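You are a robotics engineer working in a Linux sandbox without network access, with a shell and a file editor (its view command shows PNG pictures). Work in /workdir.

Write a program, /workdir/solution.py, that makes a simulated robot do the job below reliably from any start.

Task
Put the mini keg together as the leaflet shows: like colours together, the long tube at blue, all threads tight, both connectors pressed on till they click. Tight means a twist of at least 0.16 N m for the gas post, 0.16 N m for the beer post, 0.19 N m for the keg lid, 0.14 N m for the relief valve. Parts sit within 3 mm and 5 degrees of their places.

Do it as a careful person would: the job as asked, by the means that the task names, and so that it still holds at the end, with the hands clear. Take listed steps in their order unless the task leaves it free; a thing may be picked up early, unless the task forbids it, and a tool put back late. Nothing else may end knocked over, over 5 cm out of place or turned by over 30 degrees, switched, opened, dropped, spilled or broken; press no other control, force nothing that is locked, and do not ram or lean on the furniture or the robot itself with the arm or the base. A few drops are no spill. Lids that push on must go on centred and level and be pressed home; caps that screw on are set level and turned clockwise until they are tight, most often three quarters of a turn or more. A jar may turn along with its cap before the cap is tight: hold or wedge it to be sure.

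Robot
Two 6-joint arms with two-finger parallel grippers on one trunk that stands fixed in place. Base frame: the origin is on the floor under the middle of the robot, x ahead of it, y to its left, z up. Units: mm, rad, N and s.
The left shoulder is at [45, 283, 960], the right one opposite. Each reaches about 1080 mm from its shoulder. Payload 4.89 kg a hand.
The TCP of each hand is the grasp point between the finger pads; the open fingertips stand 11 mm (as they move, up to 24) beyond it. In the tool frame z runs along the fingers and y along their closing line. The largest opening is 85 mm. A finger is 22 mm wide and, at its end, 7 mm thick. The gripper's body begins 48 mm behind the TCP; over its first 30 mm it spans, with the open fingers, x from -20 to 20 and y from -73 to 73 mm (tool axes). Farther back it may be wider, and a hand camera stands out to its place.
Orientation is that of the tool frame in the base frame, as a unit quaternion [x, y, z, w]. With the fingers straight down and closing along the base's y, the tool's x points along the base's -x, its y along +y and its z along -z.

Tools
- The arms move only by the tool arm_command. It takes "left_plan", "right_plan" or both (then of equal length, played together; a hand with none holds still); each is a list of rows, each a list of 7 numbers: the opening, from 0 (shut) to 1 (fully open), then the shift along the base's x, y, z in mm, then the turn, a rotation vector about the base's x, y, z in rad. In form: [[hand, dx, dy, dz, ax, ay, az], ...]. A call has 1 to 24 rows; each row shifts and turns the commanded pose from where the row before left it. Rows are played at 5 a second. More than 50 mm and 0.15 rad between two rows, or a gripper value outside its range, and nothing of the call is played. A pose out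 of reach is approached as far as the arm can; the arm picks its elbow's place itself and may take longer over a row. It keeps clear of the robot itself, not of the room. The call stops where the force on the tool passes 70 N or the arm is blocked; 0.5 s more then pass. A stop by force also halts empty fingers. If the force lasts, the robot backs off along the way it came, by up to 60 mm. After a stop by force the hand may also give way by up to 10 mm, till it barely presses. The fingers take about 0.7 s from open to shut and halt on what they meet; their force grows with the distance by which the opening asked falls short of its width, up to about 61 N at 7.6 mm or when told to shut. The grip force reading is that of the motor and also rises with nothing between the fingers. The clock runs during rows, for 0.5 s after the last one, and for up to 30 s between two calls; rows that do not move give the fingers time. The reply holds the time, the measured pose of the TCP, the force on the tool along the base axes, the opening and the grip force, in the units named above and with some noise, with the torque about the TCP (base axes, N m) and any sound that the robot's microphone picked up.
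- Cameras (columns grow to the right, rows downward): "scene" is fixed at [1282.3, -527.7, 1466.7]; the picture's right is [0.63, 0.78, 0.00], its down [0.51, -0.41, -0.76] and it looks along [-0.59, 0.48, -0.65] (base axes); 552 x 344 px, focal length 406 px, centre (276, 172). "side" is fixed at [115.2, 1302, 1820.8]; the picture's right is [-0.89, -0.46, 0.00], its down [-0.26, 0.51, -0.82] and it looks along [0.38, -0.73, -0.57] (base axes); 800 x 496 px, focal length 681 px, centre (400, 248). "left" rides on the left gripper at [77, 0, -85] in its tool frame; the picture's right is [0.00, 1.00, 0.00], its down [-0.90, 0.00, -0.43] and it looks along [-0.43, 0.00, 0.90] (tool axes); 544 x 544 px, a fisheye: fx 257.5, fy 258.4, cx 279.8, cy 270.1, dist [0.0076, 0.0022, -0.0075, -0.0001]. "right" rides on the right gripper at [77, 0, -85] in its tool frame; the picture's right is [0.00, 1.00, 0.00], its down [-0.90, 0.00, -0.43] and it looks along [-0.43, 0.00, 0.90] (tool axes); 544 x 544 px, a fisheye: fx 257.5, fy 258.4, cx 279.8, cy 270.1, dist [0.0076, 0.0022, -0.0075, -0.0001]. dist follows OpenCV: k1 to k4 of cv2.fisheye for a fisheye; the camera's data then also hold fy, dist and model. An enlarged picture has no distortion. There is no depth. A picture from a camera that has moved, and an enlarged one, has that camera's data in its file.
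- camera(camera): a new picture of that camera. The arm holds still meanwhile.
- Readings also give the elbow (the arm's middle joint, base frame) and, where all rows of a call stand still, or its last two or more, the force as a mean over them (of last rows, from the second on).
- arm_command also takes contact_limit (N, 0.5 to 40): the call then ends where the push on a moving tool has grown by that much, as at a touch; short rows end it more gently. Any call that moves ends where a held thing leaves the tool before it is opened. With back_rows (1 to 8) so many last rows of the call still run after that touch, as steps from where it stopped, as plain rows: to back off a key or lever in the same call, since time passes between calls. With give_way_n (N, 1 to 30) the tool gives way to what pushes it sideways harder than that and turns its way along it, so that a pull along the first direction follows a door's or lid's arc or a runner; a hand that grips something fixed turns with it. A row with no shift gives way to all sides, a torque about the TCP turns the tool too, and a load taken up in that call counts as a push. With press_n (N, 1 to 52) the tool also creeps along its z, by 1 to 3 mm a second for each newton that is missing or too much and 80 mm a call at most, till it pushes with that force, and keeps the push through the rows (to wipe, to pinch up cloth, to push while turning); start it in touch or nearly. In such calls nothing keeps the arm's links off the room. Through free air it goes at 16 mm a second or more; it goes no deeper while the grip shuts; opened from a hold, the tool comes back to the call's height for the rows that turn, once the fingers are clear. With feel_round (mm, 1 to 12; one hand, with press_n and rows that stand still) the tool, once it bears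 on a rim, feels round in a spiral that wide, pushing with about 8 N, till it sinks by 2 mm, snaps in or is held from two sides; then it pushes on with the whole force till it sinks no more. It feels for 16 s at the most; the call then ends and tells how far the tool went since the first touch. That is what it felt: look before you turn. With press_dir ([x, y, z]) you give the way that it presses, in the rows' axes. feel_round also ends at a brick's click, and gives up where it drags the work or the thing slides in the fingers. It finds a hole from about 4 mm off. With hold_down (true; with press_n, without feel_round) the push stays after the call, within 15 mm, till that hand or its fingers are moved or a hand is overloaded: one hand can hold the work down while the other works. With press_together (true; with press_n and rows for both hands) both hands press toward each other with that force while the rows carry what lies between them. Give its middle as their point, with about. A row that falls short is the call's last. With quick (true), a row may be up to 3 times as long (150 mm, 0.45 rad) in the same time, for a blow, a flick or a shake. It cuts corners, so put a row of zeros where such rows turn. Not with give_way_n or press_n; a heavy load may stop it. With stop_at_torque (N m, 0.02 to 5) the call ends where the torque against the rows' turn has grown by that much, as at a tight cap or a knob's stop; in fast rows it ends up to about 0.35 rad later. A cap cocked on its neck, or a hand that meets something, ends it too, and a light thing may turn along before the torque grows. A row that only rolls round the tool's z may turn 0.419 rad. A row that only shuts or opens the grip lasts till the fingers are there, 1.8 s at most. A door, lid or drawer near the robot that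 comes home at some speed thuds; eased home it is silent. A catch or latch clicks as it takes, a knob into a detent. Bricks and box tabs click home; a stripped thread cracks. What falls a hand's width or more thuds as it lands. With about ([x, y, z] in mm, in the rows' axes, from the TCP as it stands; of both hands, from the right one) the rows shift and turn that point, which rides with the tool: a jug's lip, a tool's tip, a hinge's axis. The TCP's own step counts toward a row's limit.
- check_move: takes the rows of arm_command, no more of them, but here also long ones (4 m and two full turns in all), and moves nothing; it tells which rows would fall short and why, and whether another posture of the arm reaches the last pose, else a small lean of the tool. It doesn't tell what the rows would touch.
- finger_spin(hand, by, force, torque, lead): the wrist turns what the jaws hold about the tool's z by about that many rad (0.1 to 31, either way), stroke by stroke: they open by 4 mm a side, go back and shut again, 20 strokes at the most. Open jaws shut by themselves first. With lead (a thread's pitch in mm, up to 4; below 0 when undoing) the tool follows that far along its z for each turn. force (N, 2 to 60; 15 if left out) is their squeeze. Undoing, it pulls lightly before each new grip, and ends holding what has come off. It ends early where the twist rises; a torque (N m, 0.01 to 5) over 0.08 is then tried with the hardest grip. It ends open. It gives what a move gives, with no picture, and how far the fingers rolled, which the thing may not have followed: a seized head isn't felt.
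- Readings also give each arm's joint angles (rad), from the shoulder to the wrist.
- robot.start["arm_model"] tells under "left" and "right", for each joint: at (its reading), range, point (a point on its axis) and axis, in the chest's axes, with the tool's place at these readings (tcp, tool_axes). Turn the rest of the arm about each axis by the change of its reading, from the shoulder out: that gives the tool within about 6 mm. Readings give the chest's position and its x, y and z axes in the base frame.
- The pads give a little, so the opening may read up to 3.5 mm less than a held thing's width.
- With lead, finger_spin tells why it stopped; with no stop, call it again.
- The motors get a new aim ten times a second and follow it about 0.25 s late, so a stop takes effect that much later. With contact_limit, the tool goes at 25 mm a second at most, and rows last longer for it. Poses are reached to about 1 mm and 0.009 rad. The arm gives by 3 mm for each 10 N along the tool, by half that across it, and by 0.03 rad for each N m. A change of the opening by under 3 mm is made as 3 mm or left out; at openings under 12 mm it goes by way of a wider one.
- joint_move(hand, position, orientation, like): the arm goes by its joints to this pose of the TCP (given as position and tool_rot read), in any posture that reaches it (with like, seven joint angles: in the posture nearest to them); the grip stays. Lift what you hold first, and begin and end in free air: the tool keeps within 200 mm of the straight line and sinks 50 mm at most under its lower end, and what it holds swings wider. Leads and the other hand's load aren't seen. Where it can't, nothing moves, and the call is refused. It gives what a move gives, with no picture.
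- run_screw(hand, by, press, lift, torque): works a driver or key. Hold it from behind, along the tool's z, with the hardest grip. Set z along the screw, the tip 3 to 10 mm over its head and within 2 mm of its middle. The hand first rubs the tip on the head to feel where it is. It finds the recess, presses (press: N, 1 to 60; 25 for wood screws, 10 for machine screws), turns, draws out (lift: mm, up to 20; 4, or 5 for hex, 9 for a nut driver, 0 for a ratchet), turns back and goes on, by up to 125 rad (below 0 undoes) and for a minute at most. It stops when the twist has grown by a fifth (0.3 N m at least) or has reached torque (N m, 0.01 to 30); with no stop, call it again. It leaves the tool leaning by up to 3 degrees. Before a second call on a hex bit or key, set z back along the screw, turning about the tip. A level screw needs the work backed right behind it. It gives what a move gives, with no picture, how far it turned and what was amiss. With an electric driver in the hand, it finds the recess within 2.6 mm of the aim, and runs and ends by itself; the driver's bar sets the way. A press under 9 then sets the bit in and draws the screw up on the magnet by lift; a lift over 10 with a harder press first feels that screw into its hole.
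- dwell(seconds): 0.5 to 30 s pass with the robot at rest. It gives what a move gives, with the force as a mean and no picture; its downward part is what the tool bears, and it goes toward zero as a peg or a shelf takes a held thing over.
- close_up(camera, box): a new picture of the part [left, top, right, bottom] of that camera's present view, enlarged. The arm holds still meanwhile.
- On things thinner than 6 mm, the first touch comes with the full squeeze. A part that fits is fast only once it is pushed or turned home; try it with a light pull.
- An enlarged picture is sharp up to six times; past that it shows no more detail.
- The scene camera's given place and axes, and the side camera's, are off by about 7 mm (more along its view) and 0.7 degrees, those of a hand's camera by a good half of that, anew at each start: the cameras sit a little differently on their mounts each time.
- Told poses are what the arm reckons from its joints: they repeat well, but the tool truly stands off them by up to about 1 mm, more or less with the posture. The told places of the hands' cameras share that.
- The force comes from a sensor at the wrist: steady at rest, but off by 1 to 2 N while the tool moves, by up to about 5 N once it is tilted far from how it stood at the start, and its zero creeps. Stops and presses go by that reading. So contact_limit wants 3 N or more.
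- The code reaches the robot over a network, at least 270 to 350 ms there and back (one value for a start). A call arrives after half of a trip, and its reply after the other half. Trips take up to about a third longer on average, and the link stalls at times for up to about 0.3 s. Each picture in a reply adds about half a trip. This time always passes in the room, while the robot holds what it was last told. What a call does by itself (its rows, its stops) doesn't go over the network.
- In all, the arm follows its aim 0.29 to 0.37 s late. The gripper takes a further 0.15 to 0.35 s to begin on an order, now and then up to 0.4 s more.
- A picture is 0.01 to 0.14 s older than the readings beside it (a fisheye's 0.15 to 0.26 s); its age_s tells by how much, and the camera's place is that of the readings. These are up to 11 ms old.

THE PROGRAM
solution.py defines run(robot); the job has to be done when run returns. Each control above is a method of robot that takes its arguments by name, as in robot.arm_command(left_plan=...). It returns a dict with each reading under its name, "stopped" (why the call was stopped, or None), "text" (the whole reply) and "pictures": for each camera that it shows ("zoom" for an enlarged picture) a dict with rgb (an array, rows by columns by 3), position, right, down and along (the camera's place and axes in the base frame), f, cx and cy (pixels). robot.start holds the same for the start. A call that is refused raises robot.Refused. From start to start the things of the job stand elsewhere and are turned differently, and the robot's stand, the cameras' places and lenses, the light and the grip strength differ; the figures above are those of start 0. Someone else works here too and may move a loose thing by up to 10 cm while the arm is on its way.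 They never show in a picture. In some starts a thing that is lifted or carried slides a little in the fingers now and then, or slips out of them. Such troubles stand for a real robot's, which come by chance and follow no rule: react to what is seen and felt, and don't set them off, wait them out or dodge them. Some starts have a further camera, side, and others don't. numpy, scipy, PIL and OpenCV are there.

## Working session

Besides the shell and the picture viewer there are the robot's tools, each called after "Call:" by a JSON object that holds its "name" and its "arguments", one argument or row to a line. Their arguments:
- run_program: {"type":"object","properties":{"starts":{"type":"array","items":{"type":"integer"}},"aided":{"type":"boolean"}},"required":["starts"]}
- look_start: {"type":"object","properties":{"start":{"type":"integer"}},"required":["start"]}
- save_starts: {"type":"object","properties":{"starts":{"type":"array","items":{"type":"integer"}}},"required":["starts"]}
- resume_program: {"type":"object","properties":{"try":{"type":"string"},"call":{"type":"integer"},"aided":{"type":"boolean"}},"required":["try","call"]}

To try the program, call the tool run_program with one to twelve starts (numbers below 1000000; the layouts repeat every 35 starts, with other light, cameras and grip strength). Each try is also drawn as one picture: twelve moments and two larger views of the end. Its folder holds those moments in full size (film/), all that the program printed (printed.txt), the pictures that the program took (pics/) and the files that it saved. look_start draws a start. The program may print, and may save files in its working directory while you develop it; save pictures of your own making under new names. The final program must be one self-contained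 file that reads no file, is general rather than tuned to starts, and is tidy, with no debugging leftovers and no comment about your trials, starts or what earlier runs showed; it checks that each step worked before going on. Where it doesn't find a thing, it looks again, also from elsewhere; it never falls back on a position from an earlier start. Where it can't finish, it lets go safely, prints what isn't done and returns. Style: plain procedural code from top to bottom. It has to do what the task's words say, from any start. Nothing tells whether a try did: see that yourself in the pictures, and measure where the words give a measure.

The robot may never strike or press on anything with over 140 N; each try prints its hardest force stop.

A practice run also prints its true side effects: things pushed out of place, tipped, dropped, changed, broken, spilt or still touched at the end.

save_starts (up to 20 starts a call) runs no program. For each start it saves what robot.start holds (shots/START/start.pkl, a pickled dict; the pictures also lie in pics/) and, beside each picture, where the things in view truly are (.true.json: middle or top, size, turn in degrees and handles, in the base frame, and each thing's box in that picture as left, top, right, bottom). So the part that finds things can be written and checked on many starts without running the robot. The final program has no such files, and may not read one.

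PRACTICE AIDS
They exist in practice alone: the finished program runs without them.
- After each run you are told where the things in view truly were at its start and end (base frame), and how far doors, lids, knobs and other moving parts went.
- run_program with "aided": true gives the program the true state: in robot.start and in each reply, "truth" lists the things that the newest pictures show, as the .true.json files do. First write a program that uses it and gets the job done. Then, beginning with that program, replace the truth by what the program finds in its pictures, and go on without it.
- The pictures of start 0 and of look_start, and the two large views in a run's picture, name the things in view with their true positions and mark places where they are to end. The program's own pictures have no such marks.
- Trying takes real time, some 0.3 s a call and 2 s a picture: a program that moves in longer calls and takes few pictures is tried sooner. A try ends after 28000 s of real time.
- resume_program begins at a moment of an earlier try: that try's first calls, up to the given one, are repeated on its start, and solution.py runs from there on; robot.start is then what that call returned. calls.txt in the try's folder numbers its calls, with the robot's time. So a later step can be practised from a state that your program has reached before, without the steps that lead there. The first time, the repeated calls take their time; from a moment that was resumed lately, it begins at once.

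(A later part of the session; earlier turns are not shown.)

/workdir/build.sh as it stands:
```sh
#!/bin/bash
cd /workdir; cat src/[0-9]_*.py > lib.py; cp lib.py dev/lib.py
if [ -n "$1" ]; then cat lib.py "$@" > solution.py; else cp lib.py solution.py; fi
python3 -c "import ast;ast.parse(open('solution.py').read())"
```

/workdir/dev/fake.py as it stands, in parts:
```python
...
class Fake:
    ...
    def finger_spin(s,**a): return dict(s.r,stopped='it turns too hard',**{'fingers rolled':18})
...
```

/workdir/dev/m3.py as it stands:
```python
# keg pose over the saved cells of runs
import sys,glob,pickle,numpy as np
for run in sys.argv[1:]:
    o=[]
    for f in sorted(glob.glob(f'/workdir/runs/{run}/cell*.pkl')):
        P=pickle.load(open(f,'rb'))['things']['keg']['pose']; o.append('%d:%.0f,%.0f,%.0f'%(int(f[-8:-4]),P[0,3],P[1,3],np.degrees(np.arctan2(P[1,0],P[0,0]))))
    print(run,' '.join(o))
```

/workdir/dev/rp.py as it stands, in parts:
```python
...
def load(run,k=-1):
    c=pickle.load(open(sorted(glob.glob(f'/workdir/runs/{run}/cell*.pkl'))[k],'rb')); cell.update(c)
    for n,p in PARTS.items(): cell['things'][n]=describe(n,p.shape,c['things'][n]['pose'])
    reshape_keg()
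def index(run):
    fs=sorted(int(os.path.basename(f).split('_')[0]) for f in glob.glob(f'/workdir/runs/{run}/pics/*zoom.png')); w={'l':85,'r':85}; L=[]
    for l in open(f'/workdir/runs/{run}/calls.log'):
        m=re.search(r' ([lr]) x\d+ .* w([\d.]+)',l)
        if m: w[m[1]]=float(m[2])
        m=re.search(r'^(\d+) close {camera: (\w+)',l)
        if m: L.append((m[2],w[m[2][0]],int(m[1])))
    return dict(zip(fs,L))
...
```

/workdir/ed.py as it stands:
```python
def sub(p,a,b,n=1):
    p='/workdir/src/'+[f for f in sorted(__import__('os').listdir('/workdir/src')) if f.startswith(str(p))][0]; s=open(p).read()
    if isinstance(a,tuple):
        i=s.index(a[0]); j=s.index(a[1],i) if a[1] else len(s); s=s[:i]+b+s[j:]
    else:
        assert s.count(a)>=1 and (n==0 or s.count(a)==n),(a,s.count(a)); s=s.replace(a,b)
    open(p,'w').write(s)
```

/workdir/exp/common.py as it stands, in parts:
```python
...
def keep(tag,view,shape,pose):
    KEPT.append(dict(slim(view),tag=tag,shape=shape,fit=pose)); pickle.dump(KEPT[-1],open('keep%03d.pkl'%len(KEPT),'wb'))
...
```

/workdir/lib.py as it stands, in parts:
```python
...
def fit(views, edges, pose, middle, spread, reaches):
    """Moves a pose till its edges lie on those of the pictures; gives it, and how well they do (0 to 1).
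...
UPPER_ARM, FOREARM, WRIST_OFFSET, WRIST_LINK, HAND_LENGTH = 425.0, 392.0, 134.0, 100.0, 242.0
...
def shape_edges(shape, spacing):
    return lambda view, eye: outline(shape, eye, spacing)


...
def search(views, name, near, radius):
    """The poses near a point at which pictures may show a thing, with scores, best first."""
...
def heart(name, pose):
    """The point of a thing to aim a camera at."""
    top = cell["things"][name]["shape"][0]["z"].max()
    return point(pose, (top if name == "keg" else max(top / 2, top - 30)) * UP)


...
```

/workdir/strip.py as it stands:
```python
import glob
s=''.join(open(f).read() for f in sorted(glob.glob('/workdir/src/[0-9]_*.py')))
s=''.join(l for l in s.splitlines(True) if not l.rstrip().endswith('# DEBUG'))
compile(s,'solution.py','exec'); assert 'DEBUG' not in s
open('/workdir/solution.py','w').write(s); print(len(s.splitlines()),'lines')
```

```bash
cd /workdir; ./build.sh exp/common.py; cat runs/044_start152/log.txt; sed -n 343,364p runs/043_start152/calls.log | cut -c1-250; for r in 148 156 151; do grep finge runs/043_start$r/calls.log | cut -c1-230; done; python3 dev/m3.py 043_start148 043_start156 043_start151
```

```text
loaded
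after spin [('keg', [820.0, 59.0, 817.0], -95.0), ('gas post', [788.0, 108.0, 904.0], -159.0)] 0.0
held [('keg', [820.0, 59.0, 817.0], -95.0), ('gas post', [788.0, 108.0, 904.0], -159.0)] -0.01
3 [('keg', [820.0, 59.0, 817.0], -95.0), ('gas post', [788.0, 108.0, 904.0], -162.0)] 0.13
4 [('keg', [820.0, 59.0, 817.0], -95.0), ('gas post', [788.0, 108.0, 904.0], -165.0)] 0.18
4 [('keg', [820.0, 59.0, 817.0], -95.0), ('gas post', [788.0, 108.0, 904.0], -169.0)] 0.22
4 [('keg', [820.0, 59.0, 817.0], -95.0), ('gas post', [788.0, 108.0, 904.0], -173.0)] 0.27
4 [('keg', [820.0, 59.0, 817.0], -95.0), ('gas post', [788.0, 108.0, 903.0], -177.0)] 0.27
4 [('keg', [820.0, 59.0, 817.0], -95.0), ('gas post', [788.0, 108.0, 903.0], 179.0)] 0.3
343 882.7 finge {hand: left by: 25 lead: 1.5} -> p[780.2 17.4 909.2] f[0.07 -0.34 -0.15] t[-0.01 0.0 -0.01] w40.5 j-1.89 fingers rolled: 18.919 | strokes: 10 | stopped: it turns too hard or the strokes slip at about 0.72 N m
344 888.2 arm_c l x23 o41.4 [0. 0. 0.] [-0.01 -0.01 2.89] -> p[780.5 17.7 909.1] f[0.32 0.19 -0.1] t[-0.07 -0.01 0.01] w40.5 j0.99
345 890.3 arm_c l x3 o15.4 [0. 0. 0.] [0. 0. 0.] -> p[780.5 17.5 909.2] f[0.44 -0.18 0.05] t[-0.07 0.02 0.02] w27.3 j0.99
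346 892.9 arm_c {press_n: 12 hold_down: True} l x8 o15.4 [0. 0. 0.] [0. 0. 0.] -> p[780.5 17.5 909.2] f[-1.45 0.83 11.25] t[0.01 0.13 0.08] w27.3 j1.00
347 894.4 arm_c l x3 o15.4 [0. 0. 0.] [ 0. 0. -0.02] -> p[780.5 17.5 909.2] f[-1.59 0.74 12.76] t[0.02 0.14 0.29] w27.3 j0.99
348 895.7 arm_c l x2 o15.4 [0. 0. 0.] [0. 0. 0.] -> p[780.5 17.5 909.2] f[-1.78 0.8 12.69] t[0.03 0.17 0.28] w27.3 j0.99
349 897.2 arm_c l x3 o15.4 [0. 0. 0.] [ 0. 0. -0.02] -> p[780.5 17.5 909.2] f[-1.96 0.93 12.91] t[0.0 0.16 0.29] w27.3 j0.97
350 898.6 arm_c l x2 o15.4 [0. 0. 0.] [0. 0. 0.] -> p[780.5 17.5 909.2] f[-2.09 0.95 12.84] t[-0.01 0.14 0.31] w27.3 j0.97
351 900.7 arm_c l x3 o37.3 [0. 0. 0.] [0. 0. 0.] -> p[780.4 17.5 909.2] f[0.04 0.23 0.26] t[-0.05 -0.01 0.01] w37.6 j0.97
352 902.9 arm_c l x6 o37.3 [ 0. 0. 55.] [0. 0. 0.] -> p[780.7 17.4 957.8] f[0.5 0.0 -0.2] t[-0.02 0.07 0.0] w37.6 j0.96
353 905.0 arm_c l x6 o37.3 [-41.3 30.1 43.8] [-0.19 -0.47 0.02] -> p[739.6 47.7 1001.5] f[-2.47 0.3 2.02] t[-0.04 -0.19 0.06] w37.6 j0.95
354 close {camera: left box: [206 163 348 305]}
355 909.3 arm_c l x14 o37.3 [ 68.4 56.4 -36.4] [-0.57 1.22 0.65] -> p[807.5 104.1 965.3] f[-1.25 1.11 0.29] t[-0.12 -0.17 0.19] w37.6 j1.39
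356 close {camera: left box: [206 164 348 305]}
357 912.9 arm_c l x9 o37.3 [ 24.1 41.8 -18.4] [-0. -0.31 -0.04] -> p[831.4 146.1 947.1] f[-1.54 1.51 0.82] t[-0.06 -0.26 0.25] w37.6 j1.27
358 close {camera: left box: [168 125 386 343]}
359 916.5 arm_c l x11 o37.3 [ -7.4 -72.6 41.8] [ 0.73 -0.28 -0.35] -> p[823.9 73.0 989.9] f[0.28 0.57 0.18] t[-0.05 0.01 0.01] w37.6 j1.30
360 close {camera: left box: [168 125 386 343]}
361 921.1 arm_c l x6 o37.3 [-92.7 -40.9 11.9] [ 0. -0.5 -0.06] -> p[730.7 32.8 1001.8] f[-1.75 0.41 1.79] t[-0.08 -0.03 0.0] w37.6 j1.34
362 close {camera: left box: [206 163 347 305]}
363 925.1 arm_c l x13 o37.3 [ 77.1 71.8 -36.5] [-0.73 1.09 0.41] -> p[808.0 104.1 964.6] f[-1.06 1.09 0.66] t[-0.09 -0.16 0.19] w37.6 j1.38
364 close {camera: left box: [207 163 349 305]}
362 863.6 finge {hand: right by: 25 lead: 1.5} -> p[791.1 -11.7 908.9] f[-0.26 0.0 0.15] t[-0.1 0.04 -0.03] w38.5 j2.63 fingers rolled: 18.5 | strokes: 7
391 1019.4 finge {hand: left by: 25 lead: 1.5} -> p[837.4 64.7 909.9] f[-1.14 0.03 0.03] t[-0.04 -0.11 0.0] w39.2 j-0.57 fingers rolled: 19.548 | strokes: 10 | stopped: it turns too hard or the strokes slip at about 0.76 N m
444 1191.5 finge {hand: left by: 25 lead: 2.0} -> p[757.9 75.0 905.3] f[0.3 0.03 -0.15] t[-0.07 -0.05 -0.02] w72.5 j-2.58 fingers rolled: 18.326 | strokes: 7
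508 1392.8 finge {hand: left by: 25 lead: 1.25} -> p[758.4 74.9 938.8] f[-0.44 -0.07 0.04] t[-0.02 -0.08 -0.01] w36.0 j-2.58 fingers rolled: 18.326 | strokes: 7
315 737.1 finge {hand: right by: 25 lead: 1.5} -> p[805.5 -86.5 909.0] f[-0.55 -1.27 0.17] t[0.14 -0.05 -0.03] w38.3 j2.59 fingers rolled: 18.5 | strokes: 7
347 890.1 finge {hand: right by: 25 lead: 1.5} -> p[765.9 -5.2 910.0] f[-0.53 0.26 -0.22] t[-0.02 -0.01 -0.03] w38.0 j0.95 fingers rolled: 18.815 | strokes: 10 | stopped: it turns too hard or the strokes slip at about 0.56 N m
405 1075.4 finge {hand: left by: 25 lead: 2.0} -> p[720.3 -69.8 906.2] f[-0.31 0.33 0.45] t[-0.1 -0.03 0.02] w71.9 j-2.69 fingers rolled: 18.151 | strokes: 7
487 1318.1 finge {hand: right by: 25 lead: 1.25} -> p[719.9 -69.9 937.8] f[-1.41 -0.31 1.41] t[0.09 -0.19 -0.02] w36.0 j2.61 fingers rolled: 18.326 | strokes: 7
397 968.7 finge {hand: right by: 25 lead: 1.5} -> p[829.5 -40.6 909.8] f[-2.39 0.29 -1.11] t[-0.03 -0.31 0.06] w39.2 j2.06 fingers rolled: 19.024 | strokes: 10 | stopped: it turns too hard or the strokes slip at about 0.71 N m
414 1072.9 finge {hand: right by: 25 lead: 1.5} -> p[754.1 11.2 909.3] f[-0.86 0.66 0.28] t[-0.04 -0.13 0.02] w40.7 j2.60 fingers rolled: 18.326 | strokes: 7
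475 1263.0 finge {hand: right by: 25 lead: 2.0} -> p[754.6 -67.0 906.8] f[-1.99 0.55 -0.83] t[-0.01 -0.24 0.04] w71.5 j2.69 fingers rolled: 18.5 | strokes: 7
532 1442.8 finge {hand: right by: 25 lead: 1.25} -> p[754.5 -66.9 938.3] f[-1.48 0.94 -0.58] t[-0.09 -0.28 0.04] w36.1 j2.69 fingers rolled: 18.5 | strokes: 7
043_start148 89:804,40,59 141:784,46,59 173:783,46,59 226:784,46,59 275:783,46,59 319:784,46,59 356:784,47,59 408:779,56,46 437:779,56,46 470:779,56,46 501:778,55,47 532:779,56,46 563:779,56,46 580:778,56,46 614:779,56,46 631:779,56,46
043_start156 78:754,-61,116 125:754,-61,116 158:754,-61,116 189:754,-62,116 221:753,-61,116 272:754,-62,116 308:754,-61,116 365:747,-60,108 398:747,-61,109 430:747,-61,108 481:747,-61,108 521:747,-61,108 553:747,-62,108 571:747,-61,108 602:747,-61,108 622:747,-60,108
043_start151 88:852,-35,149 154:772,-48,149 187:771,-48,149 258:772,-48,149 311:771,-48,149 347:772,-49,149 389:772,-48,149 437:771,-44,144 467:770,-45,144 494:771,-45,144 524:771,-45,144 550:771,-44,144 586:771,-45,144 602:771,-45,144 632:771,-44,144 649:771,-45,144
```

```bash
cd /workdir; cat > dev/m5.py <<'E'
# finger_spin outcomes and keg turn around them
import glob,re,pickle,numpy as np,collections
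C=collections.Counter()
for f in sorted(glob.glob('/workdir/runs/0*_start*/calls.log')):
    r=f.split('/')[3]
    if int(r[:3])<24: continue
    cells=sorted((int(c[-8:-4]),c) for c in glob.glob(f'/workdir/runs/{r}/cell*.pkl'))
    def yaw(c):
        P=pickle.load(open(c,'rb'))['things']['keg']['pose']; return np.degrees(np.arctan2(P[1,0],P[0,0]))
    L=open(f).read().split('\n')
    for i,l in enumerate(L):
        if ' finge ' not in l: continue
        lead=re.search(r'lead: ([\d.]+)',l)[1]; tail=l[l.index('fingers rolled'):]
        C[lead,re.sub(r'[\d.]+','#',tail)]+=1
        if 'stopped' in tail or 'strokes: 7' not in tail:
            n=int(l.split()[0]); a=[c for k,c in cells if k<n]; b=[c for k,c in cells if k>n]
            print(r,n,lead,re.search(r'hand: (\w+)',l)[1],re.search(r'j[-\d.]+',L[i-1])[0],re.search(r'p\[.*?\]',L[i-1])[0],re.search(r'p\[.*?\]',l)[0],tail.replace('stopped: it turns too hard or the strokes slip','HARD')[16:],'keg',round(yaw(b[0])-yaw(a[-1])) if a and b else '?')
for k,v in C.items(): print(v,k)
E
python3 dev/m5.py
```

```text
024_start22 429 1.5 right j-0.14 p[854.2 -173.2 914.3] p[853.6 -173.2 911.7] 18.902 | strokes: 10 | HARD at about 0.69 N m keg 0
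031_start24 324 1.5 right j0.09 p[774.9 -19.5 914.1] p[775.6 -19.2 910.7] 18.64 | strokes: 10 | HARD at about 0.69 N m keg 0
032_start63 531 1.25 right j-0.25 p[811.2 -6.4 941.5] p[812.1 -6.1 938.9] 19.181 | strokes: 10 | HARD at about 0.53 N m keg 0
033_start86 582 1.5 right j-0.08 p[765.7 -4.5 914.4] p[765.3 -4.9 911.9] 18.884 | strokes: 10 | HARD at about 0.56 N m keg -5
034_start78 492 1.5 left j0.26 p[839.9 65.6 913.7] p[841.2 65.4 911.2] 19.076 | strokes: 10 | HARD at about 0.62 N m keg -1
036_start105 387 1.5 left j-0.05 p[826.3 40.7 914.0] p[825.9 40.1 911.3] 18.605 | strokes: 10 | HARD at about 0.56 N m keg -7
037_start113 345 1.5 right j-0.15 p[794.1 -5.9 913.8] p[793.3 -5.5 910.0] 19.618 | strokes: 10 | HARD at about 0.67 N m keg -8
037_start113 368 1.5 left j0.16 p[845.5 68.4 913.9] p[845.3 69.4 911.0] 19.495 | strokes: 10 | HARD at about 0.71 N m keg -8
037_start117 330 1.5 left j0.25 p[779.2 17.2 913.6] p[778.7 17.8 910.0] 19.024 | strokes: 10 | HARD at about 0.76 N m keg -9
037_start121 350 1.5 right j-0.08 p[767.0 -3.5 912.6] p[766.0 -4.0 908.9] 18.692 | strokes: 10 | HARD at about 0.68 N m keg 0
038_start124 294 1.5 right j-0.19 p[760.7 -43.0 912.5] p[761.0 -43.5 909.3] 19.478 | strokes: 10 | HARD at about 0.67 N m keg -4
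043_start148 391 1.5 left j0.25 p[838.3 66.8 913.8] p[837.4 64.7 909.9] 19.548 | strokes: 10 | HARD at about 0.76 N m keg -13
043_start151 397 1.5 right j-0.20 p[830.0 -41.1 913.8] p[829.5 -40.6 909.8] 19.024 | strokes: 10 | HARD at about 0.71 N m keg -5
043_start152 343 1.5 left j0.25 p[779.6 16.3 913.1] p[780.2 17.4 909.2] 18.919 | strokes: 10 | HARD at about 0.72 N m keg -16
043_start156 347 1.5 right j-0.07 p[765.3 -4.6 913.5] p[765.9 -5.2 910.0] 18.815 | strokes: 10 | HARD at about 0.56 N m keg -8
190 ('1.5', 'fingers rolled: # | strokes: #')
96 ('2.0', 'fingers rolled: # | strokes: #')
94 ('1.25', 'fingers rolled: # | strokes: #')
14 ('1.5', 'fingers rolled: # | strokes: # | stopped: it turns too hard or the strokes slip at about # N m')
1 ('1.25', 'fingers rolled: # | strokes: # | stopped: it turns too hard or the strokes slip at about # N m')
```

```bash
cd /workdir; cat > dev/m6.py <<'E'
import glob,re,numpy as np,collections
R=collections.defaultdict(list)
for f in sorted(glob.glob('/workdir/runs/0*_start*/calls.log')):
    r=f.split('/')[3]
    if int(r[:3])<int(__import__('sys').argv[1]): continue
    seq=None; prev=0
    for l in open(f):
        m=re.search(r' o([\d.]+) \[.*?\] \[(.*?)\] -> p\[(.*?)\] f\[(.*?)\] t\[(.*?)\] w([\d.]+) j([-\d.]+)',l)
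        if not m: continue
        t=float(m[5].split()[2])
        if 'hold_down' in l and seq is None: seq=[]; o=m[1]; idle=prev; j0=float(m[7]); n=l.split()[0]
        if seq is not None:
            if m[1]!=o:
                R[o].append((round(abs(seq[-1][0]-j0),2),len(seq),r,n,round(seq[-1][1],2),round(max(s[1] for s in seq),2))); seq=None
            else: seq.append((float(m[7]),t-idle))
        prev=t
for o,v in R.items(): print(o,len(v),np.percentile([x[0] for x in v],[0,10,50,90,100]),'max twist',np.percentile([x[-1] for x in v],[0,50,90,100]),sorted(v)[-3:],max(x[1] for x in v))
E
python3 dev/m6.py 31; grep -n "screw_down" -B8 -A12 src/9_run.py | head -90
```

```text
15.4 185 [0.01  0.24  0.48  0.766 3.72 ] max twist [0.06  0.29  0.366 0.62 ] [(3.56, 31, '036_start109', '377', 0.28, 0.28), (3.56, 32, '040_start141', '420', 0.29, 0.29), (3.72, 40, '038_start128', '384', 0.26, 0.26)] 50
45.8 87 [0.2   0.236 0.41  0.6   0.71 ] max twist [0.31 0.34 0.36 0.53] [(0.66, 20, '040_start139', '490', 0.34, 0.34), (0.68, 24, '038_start128', '469', 0.33, 0.34), (0.71, 30, '031_start25', '458', 0.4, 0.41)] 30
13.2 86 [0.06 0.28 0.52 0.71 0.81] max twist [0.19 0.27 0.33 0.36] [(0.77, 21, '043_start158', '458', 0.27, 0.34), (0.77, 32, '037_start112', '563', 0.33, 0.33), (0.81, 23, '040_start140', '593', 0.32, 0.33)] 33
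173-    height, yaw = detach(name)
174-    fast, tilt = kind in ("tube", "poppet"), 0
175-    for attempt in itertools.count():
176-        if fast and height < part.home + 1.8 and tilt < 4 * DEG:
177-            break
178-        if attempt == 5:
179-            raise GivingUp(f"the {name} could not be brought home")
180-        if kind in THREADS:
181:            fast = screw_down(name, loose=height > part.home + 1.8)
182-        elif kind == "connector":
183-            fast = press_on(name, yaw) or fast
184-        else:
185-            push_home(name)
186-        seen = check_seat(name, part.home) or check_seat(name, part.home)
187-        if not seen:
188-            raise GivingUp(f"the {name} is no longer seen on its seat")
189-        height, _, tilt, yaw = seen
190-    attach(name, part.home, 0)
191-
192-
193-def straighten_connectors(allowed):
```

```bash
cd /workdir; sed -n 378,440p runs/038_start128/calls.log | cut -c1-200 | awk 'NR<12 || NR>30'; grep -n "twist" runs/038_start128/log.txt runs/036_start109/log.txt runs/040_start141/log.txt
```

```text
378 875.9 arm_c {contact_limit: 10} r x2 o41.4 [-0.3 -0.7 -3.9] [0. 0. 0.] -> p[527.1 -485.8 957.9] f[0.0 -0.3 -0.5] t[0.06 0.02 0.0] w41.2 j0.21
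379 879.3 arm_c {contact_limit: 6} r x12 o41.4 [ 0. 0. -44.1] [0. 0. 0.] -> p[526.8 -484.8 913.8] f[0.0 0.0 -0.5] t[0.02 0.01 0.01] w41.2 j0.21
380 943.1 finge {hand: right by: 25 lead: 1.5} -> p[526.4 -485.2 911.1] f[-0.48 0.26 -0.44] t[-0.04 -0.07 0.01] w38.4 j2.68 fingers rolled: 15.027 | strokes: 7
381 949.0 arm_c r x24 o41.4 [0. 0. 0.] [0.02 0.03 3.27] -> p[526.2 -485.3 911.3] f[-0.6 0.1 -0.7] t[0.0 -0.09 -0.03] w41.2 j-0.59
382 950.9 arm_c r x5 o41.4 [0. 0. 0.] [0. 0. 0.41] -> p[526.4 -485.4 911.2] f[-0.35 0.05 -0.79] t[0.02 -0.04 -0.01] w41.2 j-1.00
383 953.2 arm_c r x3 o15.4 [0. 0. 0.] [0. 0. 0.] -> p[526.4 -485.4 911.3] f[-0.43 0.14 -0.54] t[-0.01 -0.02 0.0] w27.2 j-1.00
384 955.8 arm_c {press_n: 12 hold_down: True} r x8 o15.4 [0. 0. 0.] [0. 0. 0.] -> p[526.4 -485.4 911.3] f[-2.91 0.65 11.47] t[0.11 0.09 0.03] w27.2 j-1.00
385 957.5 arm_c r x3 o15.4 [0. 0. 0.] [ 0. 0. -0.02] -> p[526.4 -485.5 911.3] f[-2.97 0.68 11.97] t[0.13 0.07 0.02] w26.8 j-0.99
386 959.0 arm_c r x3 o15.4 [0. 0. 0.] [ 0. 0. -0.02] -> p[526.5 -485.5 911.3] f[-3.22 0.43 11.59] t[0.1 0.03 0.02] w26.8 j-0.97
387 960.7 arm_c r x3 o15.4 [0. 0. 0.] [ 0. 0. -0.02] -> p[526.5 -485.5 911.3] f[-3.38 0.43 11.89] t[0.11 0.06 0.02] w26.8 j-0.96
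388 963.7 arm_c {stop_at_torque: 0.24} r x10 o15.4 [0. 0. 0.] [ 0. 0. -0.14] -> p[526.4 -485.5 911.2] f[-2.93 0.36 12.13] t[0.1 0.15 0.03] w26.8 j-0.81
408 1024.0 arm_c {stop_at_torque: 0.24} r x10 o15.4 [0. 0. 0.] [ 0. 0. -0.14] -> p[527.2 -485.0 910.6] f[0.3 -1.1 11.35] t[0.14 0.16 0.02] w26.8 j1.97
409 1027.0 arm_c {stop_at_torque: 0.24} r x10 o15.4 [0. 0. 0.] [ 0. 0. -0.14] -> p[527.3 -485.0 910.5] f[0.15 -1.11 9.47] t[0.09 -0.07 0.03] w26.8 j2.11
410 1030.0 arm_c {stop_at_torque: 0.24} r x10 o15.4 [0. 0. 0.] [ 0. 0. -0.14] -> p[527.3 -485.0 910.5] f[0.4 -1.04 8.56] t[0.11 -0.06 0.02] w26.4 j2.25
411 1033.0 arm_c {stop_at_torque: 0.24} r x10 o15.4 [0. 0. 0.] [ 0. 0. -0.14] -> p[527.4 -485.1 910.5] f[0.26 -0.87 8.87] t[0.04 -0.17 0.06] w26.4 j2.39
412 1036.0 arm_c {stop_at_torque: 0.24} r x10 o15.4 [0. 0. 0.] [ 0. 0. -0.14] -> p[527.4 -485.1 910.5] f[0.42 -1.25 8.99] t[0.07 -0.06 0.16] w26.4 j2.53
413 1037.6 arm_c r x3 o15.4 [0. 0. 0.] [ 0. 0. -0.02] -> p[527.3 -485.1 910.5] f[0.76 -1.3 9.13] t[0.09 0.08 0.16] w26.4 j2.54
414 1039.2 arm_c r x3 o15.4 [0. 0. 0.] [ 0. 0. -0.02] -> p[527.4 -485.1 910.5] f[0.21 -0.3 8.45] t[-0.22 -0.09 0.18] w26.4 j2.56
415 1040.8 arm_c r x3 o15.4 [0. 0. 0.] [ 0. 0. -0.02] -> p[527.3 -485.1 910.4] f[0.56 -0.79 8.66] t[0.03 0.06 0.19] w26.4 j2.58
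416 1042.5 arm_c r x3 o15.4 [0. 0. 0.] [ 0. 0. -0.02] -> p[527.4 -485.1 910.5] f[0.33 -0.76 8.61] t[0.0 -0.11 0.2] w26.4 j2.59
417 1044.1 arm_c r x3 o15.4 [0. 0. 0.] [ 0. 0. -0.02] -> p[527.4 -485.1 910.5] f[0.17 -0.99 8.45] t[0.05 -0.13 0.2] w26.4 j2.62
418 1045.7 arm_c r x3 o15.4 [0. 0. 0.] [ 0. 0. -0.02] -> p[527.4 -485.1 910.5] f[0.57 -1.02 9.09] t[0.08 0.05 0.21] w26.4 j2.63
419 1047.4 arm_c r x3 o15.4 [0. 0. 0.] [ 0. 0. -0.02] -> p[527.4 -485.1 910.5] f[0.4 -0.61 8.59] t[-0.19 -0.04 0.23] w26.4 j2.65
420 1049.0 arm_c r x3 o15.4 [0. 0. 0.] [ 0. 0. -0.02] -> p[527.4 -485.1 910.5] f[0.91 -1.08 9.05] t[0.03 0.04 0.21] w26.4 j2.66
421 1050.6 arm_c r x3 o15.4 [0. 0. 0.] [ 0. 0. -0.02] -> p[527.4 -485.1 910.5] f[0.22 -1.14 8.69] t[0.1 -0.15 0.25] w26.4 j2.68
422 1052.3 arm_c r x3 o15.4 [0. 0. 0.] [ 0. 0. -0.02] -> p[527.4 -485.1 910.5] f[0.77 -0.57 8.59] t[-0.18 0.09 0.24] w26.4 j2.70
423 1053.8 arm_c r x3 o15.4 [0. 0. 0.] [ 0. 0. -0.02] -> p[527.4 -485.1 910.5] f[0.61 -0.83 8.98] t[-0.12 0.08 0.26] w26.4 j2.72
424 1056.2 arm_c r x3 o36.4 [0. 0. 0.] [0. 0. 0.] -> p[527.4 -485.0 910.5] f[-0.27 -0.55 -0.16] t[0.1 -0.04 0.0] w36.4 j2.72
425 1058.5 arm_c r x6 o36.4 [ 0. 0. 55.] [0. 0. 0.] -> p[525.9 -484.7 961.2] f[-0.3 0.1 -0.8] t[0.01 -0.04 -0.03] w36.4 j2.72
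426 1060.9 arm_c r x7 o36.4 [ 36.1 -43.5 40.4] [0.39 0.35 0.28] -> p[562.3 -528.4 1001.5] f[-0.87 1.68 2.11] t[-0.28 -0.1 0.06] w36.4 j2.31
427 close {camera: right box: [208 167 350 309]}
428 1065.2 arm_c r x14 o36.4 [-33.6 64.9 12.3] [-0.3 -0.46 1.46] -> p[528.7 -464.0 1014.0] f[0.1 -1.33 -1.54] t[0.15 -0.05 -0.01] w36.4 j1.14
429 close {camera: right box: [210 165 351 307]}
430 1069.2 arm_c r x10 o36.4 [ 242.5 245.4 -138.3] [0.24 0.09 0.35] -> p[770.6 -218.1 875.4] f[0.26 0.14 -0.59] t[0.05 -0.04 0.0] w36.4 j1.16
431 close {camera: right box: [216 173 345 302]}
432 1072.6 arm_c r x9 o36.4 [ 33.6 -60.7 -29.5] [ 0.43 0.52 -0.56] -> p[804.5 -279.5 846.3] f[-1.51 3.06 2.64] t[-0.47 -0.18 0.06] w36.4 j1.38
433 close {camera: right box: [214 172 343 301]}
434 1077.7 arm_c r x3 o67.8 [0. 0. 0.] [0. 0. 0.] -> p[804.5 -279.4 846.3] f[-1.54 3.03 2.56] t[-0.5 -0.2 0.05] w68.4 j1.38
435 1082.1 arm_c r x17 o67.8 [-42.2 64.1 -25.8] [-0.19 -0.84 1.68] -> p[762.4 -214.4 820.8] f[-0.14 -0.03 -0.29] t[-0.04 0.0 -0.02] w68.4 j-0.06
436 close {camera: right box: [215 207 358 349]}
437 1085.6 arm_c {contact_limit: 8} r x9 o67.8 [ 0.4 -0.7 -40.8] [ 0. -0. 0.] -> p[762.5 -215.2 780.2] f[-0.3 -0.1 -0.7] t[0.03 -0.05 0.0] w68.4 j-0.06
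438 1087.0 arm_c {contact_limit: 10} r x2 o67.8 [ 0.3 0.2 -4.7] [0. 0. 0.] -> p[762.5 -215.3 774.9] f[-0.1 -0.1 -0.2] t[0.04 -0.01 0.02] w68.4 j-0.06
439 1089.0 arm_c r x3 o48.8 [0. 0. 0.] [0. 0. 0.] -> p[762.6 -215.2 774.9] f[-0.11 0.33 -0.09] t[-0.01 0.02 -0.01] w58.4 j-0.06
440 1091.6 arm_c r x8 o48.8 [ 0. 0. 50.] [0. 0. 0.] -> p[762.9 -215.3 824.8] f[-0.01 -0.27 -1.39] t[0.06 0.01 -0.02] w58.4 j-0.06
runs/038_start128/log.txt:112:  twist gas post 0.28 14
runs/038_start128/log.txt:116:  twist beer post 0.27 38
runs/038_start128/log.txt:131:  twist lid 0.33 22
runs/038_start128/log.txt:146:  twist valve 0.25 25
runs/036_start109/log.txt:115:  twist gas post 0.3 10
runs/036_start109/log.txt:119:  twist beer post 0.28 29
runs/036_start109/log.txt:134:  twist lid 0.35 10
runs/036_start109/log.txt:149:  twist valve 0.3 21
runs/040_start141/log.txt:134:  twist gas post 0.28 30
runs/040_start141/log.txt:138:  twist beer post 0.29 12
runs/040_start141/log.txt:153:  twist lid 0.34 13
runs/040_start141/log.txt:168:  twist valve 0.28 18
```

```bash
cd /workdir; cat runs/0{36,37,38,40,43}_start*/calls.log | grep " finge " | sed -E 's/.*lead: ([0-9.]+).*rolled: ([0-9.]+) \| strokes: ([0-9]+).*/\1 \2 \3/' | sort | uniq -c | sort -rn | head -30; grep -n "by=" src/*.py
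```

```text
     51 1.5 18.326 7
     32 1.5 18.5 7
     25 1.25 18.326 7
     23 2.0 18.326 7
     21 2.0 18.5 7
     18 1.25 18.5 7
     15 1.5 18.151 7
     13 1.25 18.151 7
     12 2.0 18.151 7
      4 1.5 15.202 7
      2 1.5 19.024 10
      1 1.5 19.618 10
      1 1.5 19.548 10
      1 1.5 19.495 10
      1 1.5 19.478 10
      1 1.5 18.919 10
      1 1.5 18.815 10
      1 1.5 18.692 10
      1 1.5 18.675 7
      1 1.5 18.605 10
      1 1.5 15.027 7
src/8_fasten.py:58:        cell["reading"] = cell["robot"].finger_spin(hand=hand, by=25, lead=lead)
```

```bash
cd /workdir; python3 - <<'E'
from ed import sub
sub(8,'finger_spin(hand=hand, by=25, lead=lead)','finger_spin(hand=hand, by=FREE_RUN, lead=lead)')
sub(8,'''"valve": (25.2, 12, 1.25, 0.14)}
''','''"valve": (25.2, 12, 1.25, 0.14)}
FREE_RUN = 17.2  # how far, in rad, a thread is spun down: a little short of where it begins to bite
''')
sub(8,'for count in range(50):','for count in range(65):')
E
python3 strip.py; python3 -m pyflakes solution.py 2>&1 | head; python3 - <<'E'
import ast,re
s=open('/workdir/solution.py').read(); t=ast.parse(s)
names=[n.name for n in t.body if isinstance(n,ast.FunctionDef)]
for n in t.body:
    if isinstance(n,ast.Assign):
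        for x in ast.walk(n.targets[0]):
            if isinstance(x,ast.Name): names.append(x.id)
    if isinstance(n,(ast.Import,ast.ImportFrom)): names+=[a.asname or a.name for a in n.names]
print('unused top',[n for n in names if len(re.findall(r'\b'+n+r'\b',s))<2])
for f in ast.walk(t):
    if isinstance(f,ast.FunctionDef):
        st={x.id for x in ast.walk(f) if isinstance(x,ast.Name) and isinstance(x.ctx,ast.Store)}|{a.arg for a in f.args.args}
        ld={x.id for x in ast.walk(f) if isinstance(x,ast.Name) and isinstance(x.ctx,ast.Load)}
        u=st-ld-{'_'}
        if u: print(f.name,u)
print(max(len(l) for l in s.splitlines()))
E
grep -n "print(" solution.py; grep -n "#" solution.py | cut -c1-170
```

```text
2327 lines
python3.13: No module named pyflakes
unused top ['UPPER_ARM', 'FOREARM']
board_edges {'view'}
leaflet_edges {'view'}
still_there {'pose'}
147
2324:        print("The keg is put together.")
2326:        print(f"Stopped: {trouble}. Not done: {', '.join(remaining) or 'putting the keg back'}.")
19:# ---------------------------------------------------------------- geometry
90:# ---------------------------------------------------------------- the things' shapes
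146:# A part's shape and port, and heights of its lower end over the keg's plate: where it first meets its seat,
147:# under which it may be let go, to which the hand must be able to take it, where it then rests, and where it ends.
161:FAINT = {"gas connector": 0.75, "lid": 0.8}  # how well the edges of pale, rounded parts show, against those of the others
265:# ---------------------------------------------------------------- pictures
337:# ---------------------------------------------------------------- fitting shapes to pictures
424:# ---------------------------------------------------------------- the arms
434:cell = {}  # all that is known of the robot and the things on the table
490:# ---------------------------------------------------------------- keeping clear
554:# ---------------------------------------------------------------- moving
712:# ---------------------------------------------------------------- looking
842:# ---------------------------------------------------------------- finding the boards and the leaflet
969:# ---------------------------------------------------------------- finding the parts
1328:# ---------------------------------------------------------------- planning grips
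1330:# Where the jaws may bear on a part: from and to which distance under its top, and its width there.
1512:# ---------------------------------------------------------------- taking and putting down
1813:# ---------------------------------------------------------------- setting the parts on their seats
1979:# ---------------------------------------------------------------- fastening
1981:# A threaded part's width, the height of the fingertips on it, its lead, and the twist in N m that counts as tight.
1983:FREE_RUN = 17.2  # how far, in rad, a thread is spun down: a little short of where it begins to bite
2078:# ---------------------------------------------------------------- the job
```

```bash
cd /workdir; grep -n "UPPER_ARM\|FOREARM" -B3 -A3 src/*.py; grep -n "def still_there" -A16 src/*.py; grep -n "still_there(" src/*.py; grep -n "def board_edges" -A8 src/*.py; grep -n "def leaflet_edges" -A6 src/*.py;  grep -n "board_edges\|leaflet_edges" src/*.py; awk 'length>125{print FILENAME":"FNR": "length}' solution.py | wc -l; head -18 solution.py; tail -45 solution.py
```

```text
src/3_robot.py-5-HANDS = ("left", "right")
src/3_robot.py-6-OTHER = {"left": "right", "right": "left"}
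src/3_robot.py-7-SIDE = {"left": 1, "right": -1}
src/3_robot.py:8:UPPER_ARM, FOREARM, WRIST_OFFSET, WRIST_LINK, HAND_LENGTH = 425.0, 392.0, 134.0, 100.0, 242.0
src/3_robot.py-9-WIDEST = 85.0
src/3_robot.py-10-DOWNWARD = about(1, np.pi)
src/3_robot.py-11-CAMERA_MOUNT = frame((77, 0, -85), (0, -np.arcsin(0.43), 0)) @ about(2, np.pi / 2)
src/6_handle.py:14:def still_there(hand, name):
src/6_handle.py-15-    """A last look before the jaws go round a part; one that is mostly hidden counts as there."""
src/6_handle.py-16-    thing = cell["things"][name]
src/6_handle.py-17-    target = heart(name, thing["pose"])
src/6_handle.py-18-    view = snapshot(hand, target, 42)
src/6_handle.py-19-    others = np.concatenate(known_clouds([name])[1:])
src/6_handle.py-20-    blot(view["free"], view, others[length(others - view["pose"][:3, 3]) < length(target - view["pose"][:3, 3])], 1.5, 0)
src/6_handle.py-21-    shown = sample(view["free"], project(view, carry(thing["pose"], thing["cloud"]))[None]).mean()
src/6_handle.py-22-    spread = np.array([1, 1, 1, 0.01, 0.01, 0.01])
src/6_handle.py-23-    pose, match = fit([view], shape_edges(thing["shape"], 1), thing["pose"], heart(name, np.eye(4)), spread, (3, 1.5, 0.7))
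src/6_handle.py-24-    print("  still there", name, round(match, 2), round(shown, 2), heart(name, pose) - target)  # DEBUG
src/6_handle.py-25-    match < 0.2 and keep("there " + name, view, thing["shape"], pose)  # DEBUG
src/6_handle.py-26-    return match > 0.15 * thing["clarity"] or shown < 0.2
src/6_handle.py-27-
src/6_handle.py-28-
src/6_handle.py-29-def holds(hand, width):
src/6_handle.py-30-    return width - 4 < jaw_gap(hand) < width + 2.5
src/6_handle.py:14:def still_there(hand, name):
src/6_handle.py:38:    if not travel(hand, start, rest=2) or not still_there(hand, name):
src/4_find.py:62:def board_edges(view, eye, count=40):
src/4_find.py-63-    corners = np.array([(1, 1, 0), (-1, 1, 0), (-1, -1, 0), (1, -1, 0)]) * BOARD_SIZE / 2
src/4_find.py-64-    return straight_edges(np.stack([corners, np.roll(corners, -1, axis=0)], axis=1), eye, count, (MINT, PLAIN))
src/4_find.py-65-
src/4_find.py-66-
src/4_find.py-67-def colour_cast(views, board):
src/4_find.py-68-    """How a camera shifts the hues, by the look of a board."""
src/4_find.py-69-    spots = carry(board, grid(np.arange(-100, 101, 5), np.arange(-50, 51, 5), [0]))
src/4_find.py-70-    colours = np.concatenate([sample(view["rgb"], project(view, spots)[None])[0] for view in views])
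src/4_find.py:108:def leaflet_edges(view, eye):
src/4_find.py-109-    corners = grid([0], np.array([-0.5, 0.5]) * LEAFLET_SIZE[1], [0]) + LEAFLET_SLOPE
src/4_find.py-110-    return straight_edges(np.array([corners, *zip(corners, corners + 200 * LEAFLET_SLOPE)]), eye, 50, (METAL, PLAIN))
src/4_find.py-111-
src/4_find.py-112-
src/4_find.py-113-def find_leaflet(far_views, near_views):
src/4_find.py-114-    """Points on the leaflet, which leans back behind the keg."""
src/4_find.py:62:def board_edges(view, eye, count=40):
src/4_find.py:108:def leaflet_edges(view, eye):
src/4_find.py:125:    foot, match = max((fit(without_print, leaflet_edges, guess, np.zeros(3), spread, (25, 15, 8, 4, 2))
src/4_find.py:170:    rims = np.concatenate([carry(pose, board_edges(view, UP, 200)[0]) for pose in cell["boards"]])
src/4_find.py:469:        cell["boards"][number] = facing_away(fit(views, board_edges, board, np.zeros(3), spread, (30, 20, 10, 5, 2.5, 1.5))[0])
src/6_handle.py:294:    others = np.concatenate(known_clouds(["keg"]) + [carry(board, board_edges(None, UP)[0]) for board in cell["boards"]])
22
"""Puts the mini keg together: dip tubes, poppets, posts, lid, relief valve, connectors.

Lengths are in mm, angles in rad. A pose is a 4 x 4 matrix. A part's frame has its
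origin in the middle of its lower end and z along its axis, upward when it is fitted.
"""
import collections
import itertools

import cv2
import numpy as np
from scipy import ndimage
from scipy.spatial import cKDTree
from scipy.spatial.transform import Rotation

UP = np.array([0.0, 0.0, 1.0])
DEG = np.pi / 180


            raise GivingUp("the keg could not be moved")
        move_keg(way_back - 12 * unit(way_back))
        if attempt < 2:
            straighten_connectors(3.8 * DEG)


def assemble(remaining):
    """Fits the parts in the leaflet's order, striking each off the list once it is home."""
    for hand in HANDS:
        calibrate(hand)
    if not find_everything():
        raise GivingUp("the keg and the boards cannot be found")
    keg_place = cell["things"]["keg"]["pose"][:3, 3].copy()
    for step in STEPS:
        for name in step:
            bring(name)
        for name in step:
            fasten(name)
            remaining.remove(name)
    straighten_connectors(2.5 * DEG)
    put_keg_back(keg_place)


def clear_hands():
    """Puts down what is still held and takes both hands away."""
    if cell["held"]:
        try:
            put_down(cell["holder"], cell["held"])
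        except GivingUp:
            nudge(cell["holder"], -400 * UP, speed=5, contact_limit=4)
            let_go(cell["holder"])
    cell["held"] = None
    for hand in HANDS:
        park(hand)


def run(robot):
    set_up(robot)
    remaining = list(PARTS)
    try:
        assemble(remaining)
        print("The keg is put together.")
    except (GivingUp, robot.Refused) as trouble:
        print(f"Stopped: {trouble}. Not done: {', '.join(remaining) or 'putting the keg back'}.")
    clear_hands()
```

```bash
cd /workdir; python3 - <<'E'
from ed import sub
sub(3,'UPPER_ARM, FOREARM, WRIST_OFFSET, WRIST_LINK, HAND_LENGTH = 425.0, 392.0, 134.0, 100.0, 242.0','WRIST_OFFSET, WRIST_LINK, HAND_LENGTH = 134.0, 100.0, 242.0')
sub(6,'''    pose, match = fit([view], shape_edges(thing["shape"], 1), thing["pose"], heart(name, np.eye(4)), spread, (3, 1.5, 0.7))
    print("  still there", name, round(match, 2), round(shown, 2), heart(name, pose) - target)  # DEBUG
    match < 0.2 and keep("there " + name, view, thing["shape"], pose)  # DEBUG
''','''    _, match = fit([view], shape_edges(thing["shape"], 1), thing["pose"], heart(name, np.eye(4)), spread, (3, 1.5, 0.7))
    print("  still there", name, round(match, 2), round(shown, 2))  # DEBUG
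''')
E
awk 'length>125 && !/# DEBUG/{print FILENAME":"FNR":"length": "$0}' src/*.py; grep -n "^def park" -A22 src/*.py | cut -d- -f3-; grep -n "raise " src/*.py | cut -c1-150
```

```text
src/1_base.py:219:128:     chosen = np.concatenate([shuffled[paints[shuffled] == paint][:120 if paint == METAL else 50] for paint in range(METAL + 1)])
src/3_robot.py:345:130:         best = max((fit(views, pad_edges, pose, middle, 3 * spread, (1, 0.7, 0.7)) for pose in rough), key=lambda found: found[1])
src/3_robot.py:416:134:     cell.update(robot=robot, reading=robot.start, boards=[], fixtures=[], things=things, fitted={}, held=None, knocks=0, keg_doubts=0,
src/4_find.py:93:130:     return carry(work_frame(), np.array([(x, side * y, z) for x in range(-500, 500, 15) for side in (-1, 1) for y, z in profile]))
src/4_find.py:142:127:             "connector": [(0, 0, paint), (180, 0, paint)] + [(tilt, roll, paint) for tilt in (85, 105) for roll in (-20, 200)],
src/4_find.py:209:131:         telling = points[(paints == key) & (normals @ stance[2, :3] > -0.1) & ~hidden(thing["shape"], points, 1e4 * stance[2, :3])]
src/4_find.py:460:126:     cell["fixtures"] = [surroundings_cloud(), broad_wall(), carry(work_frame(), grid(*[np.arange(-200, 201, 20)] * 2, [150]))]
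src/4_find.py:469:127:         cell["boards"][number] = facing_away(fit(views, board_edges, board, np.zeros(3), spread, (30, 20, 10, 5, 2.5, 1.5))[0])
src/5_plan.py:9:132: GRIP_TILTS = np.array([0, 15, 30, 45, 55, 62, 70, 80, 90, 105, 120, 135, 150, -15, -30, -45, -60, -75, -90, -105, -120, -135]) * DEG
src/5_plan.py:19:129:     for (upper, lower, width), tilt, reach in itertools.product(GRIP_ZONES[thing["kind"]], GRIP_TILTS, (2.9, 3.8, 5.5, 8, 10.9)):
src/5_plan.py:41:141:             for x, depth, turn in grid(np.linspace(-10.5, 10.5, 15), (-1, 0, 1, 2, 3, 5, 8), (-np.pi / 2, np.pi / 2)) if width + 10 < WIDEST]
src/5_plan.py:117:129:     spots = np.concatenate([carry(board, grid(np.arange(-90, 61, 15), np.arange(-40, 41, 20), [0])) for board in cell["boards"]])
src/5_plan.py:121:138:     prices = 0.4 * np.maximum(abs(length(spots - shoulder(hand)) - 640) - 120, 0) - np.minimum(room, 90) - 0.2 * np.minimum(keg_room, 280)
src/5_plan.py:183:132:     options = sorted(picks(hand, "lid", lid["pose"], lid["grips"]), key=lambda option: option[0] + 8 * abs(option[2]["tilt"] - 0.3))
src/6_handle.py:11:126:     return paths[np.argmax(np.minimum(gaps.min(axis=1), 2.5) + 0.03 * gaps[:, -1] - 5 * (strain(hand, paths[:, -1]) > 1)), -1]
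src/6_handle.py:60:129:     thing.update(grip=squared(inverse(tool_pose(hand)) @ thing["pose"]), width=grip["width"], opening=grip["opening"], pose=None)
src/6_handle.py:112:129:     scores = edge_scores(views, lambda *_: end, poses, 1, 3) - 0.04 * np.minimum(abs(misses) / (3, misses[-1, 1]), 1).sum(axis=1)
src/6_handle.py:187:135:         if np.all(path[1:, :, 2] > support(path[1:]) - 3) and rooms.min() > min(rooms[0], 6) - 1 and rooms[-1] > min(rooms[0] + 8, 20):
src/6_handle.py:224:147:         for (price, tool, grip), (way, room) in itertools.product(picks(hand, name, thing["pose"], end_grips(name))[:12], open_ways(name, others)):
src/6_handle.py:295:128:     return shifts, length(shifts) + 2 * np.maximum(60 - room, 0) + 1000 * (np.maximum(keg_strain(shifts) - 0.7, 0) + (room < 8))
src/7_seat.py:152:128:         keg_pose, keg_match = fit(bare, shape_edges(keg["shape"], 1.2), keg["pose"], PARTS[name].port, spread, (6, 3, 1.2, 0.6))
src/9_run.py:130:135:     trials = [frame(port + (lowest + 4) * UP, revolve(circle(8), angle, 0)) for angle in leans] + [frame(port + np.outer(heights, UP))]
src/3_robot.py:269:def park(hand):
    home = frame(shoulder(hand) + (380, 20 * SIDE[hand], 150)) @ DOWNWARD
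    if length(tool_pose(hand)[:3, 3] - home[:3, 3]) > 10:
        move(hand, *(route(hand, home) or [shifted(tool_pose(hand), 100 * UP), home]))


def travel(hand, goal, rest=0):
    """Takes the hand round all obstacles to a pose; tells whether it got there."""
    park(OTHER[hand])
    corners = route(hand, goal)
    if corners is None:
        return False
    stopped = move(hand, *corners, speed=32 if cell["held"] else 48, rest=rest)
    if stopped and "force" in stopped:
        print("  KNOCK", tool_pose(hand)[:3, 3])  # DEBUG
        nudge(hand, 80 * UP, speed=5, contact_limit=20)
        cell["knocks"] += 1
        if cell["knocks"] > 2:
            raise GivingUp("the hands keep striking something unseen")
    reached = tool_pose(hand)
    return length(reached[:3, 3] - goal[:3, 3]) < 5 and length(turn_between(reached, goal)) < 0.03


src/3_robot.py:287:            raise GivingUp("the hands keep striking something unseen")
src/3_robot.py:367:    raise GivingUp(f"the {hand} hand's camera does not show its fingers")
src/6_handle.py:178:    raise GivingUp(f"there is no place to put the {name} down")
src/7_seat.py:119:        raise GivingUp("the keg cannot be found")
src/9_run.py:32:        raise GivingUp(f"the {name} cannot be found")
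src/9_run.py:68:        raise GivingUp(f"the {name} lies where no hand can grip it")
src/9_run.py:167:    raise GivingUp(f"the {name} could not be set on its seat")
src/9_run.py:179:            raise GivingUp(f"the {name} could not be brought home")
src/9_run.py:188:            raise GivingUp(f"the {name} is no longer seen on its seat")
src/9_run.py:217:            raise GivingUp("the keg could not be moved")
src/9_run.py:228:        raise GivingUp("the keg and the boards cannot be found")
```

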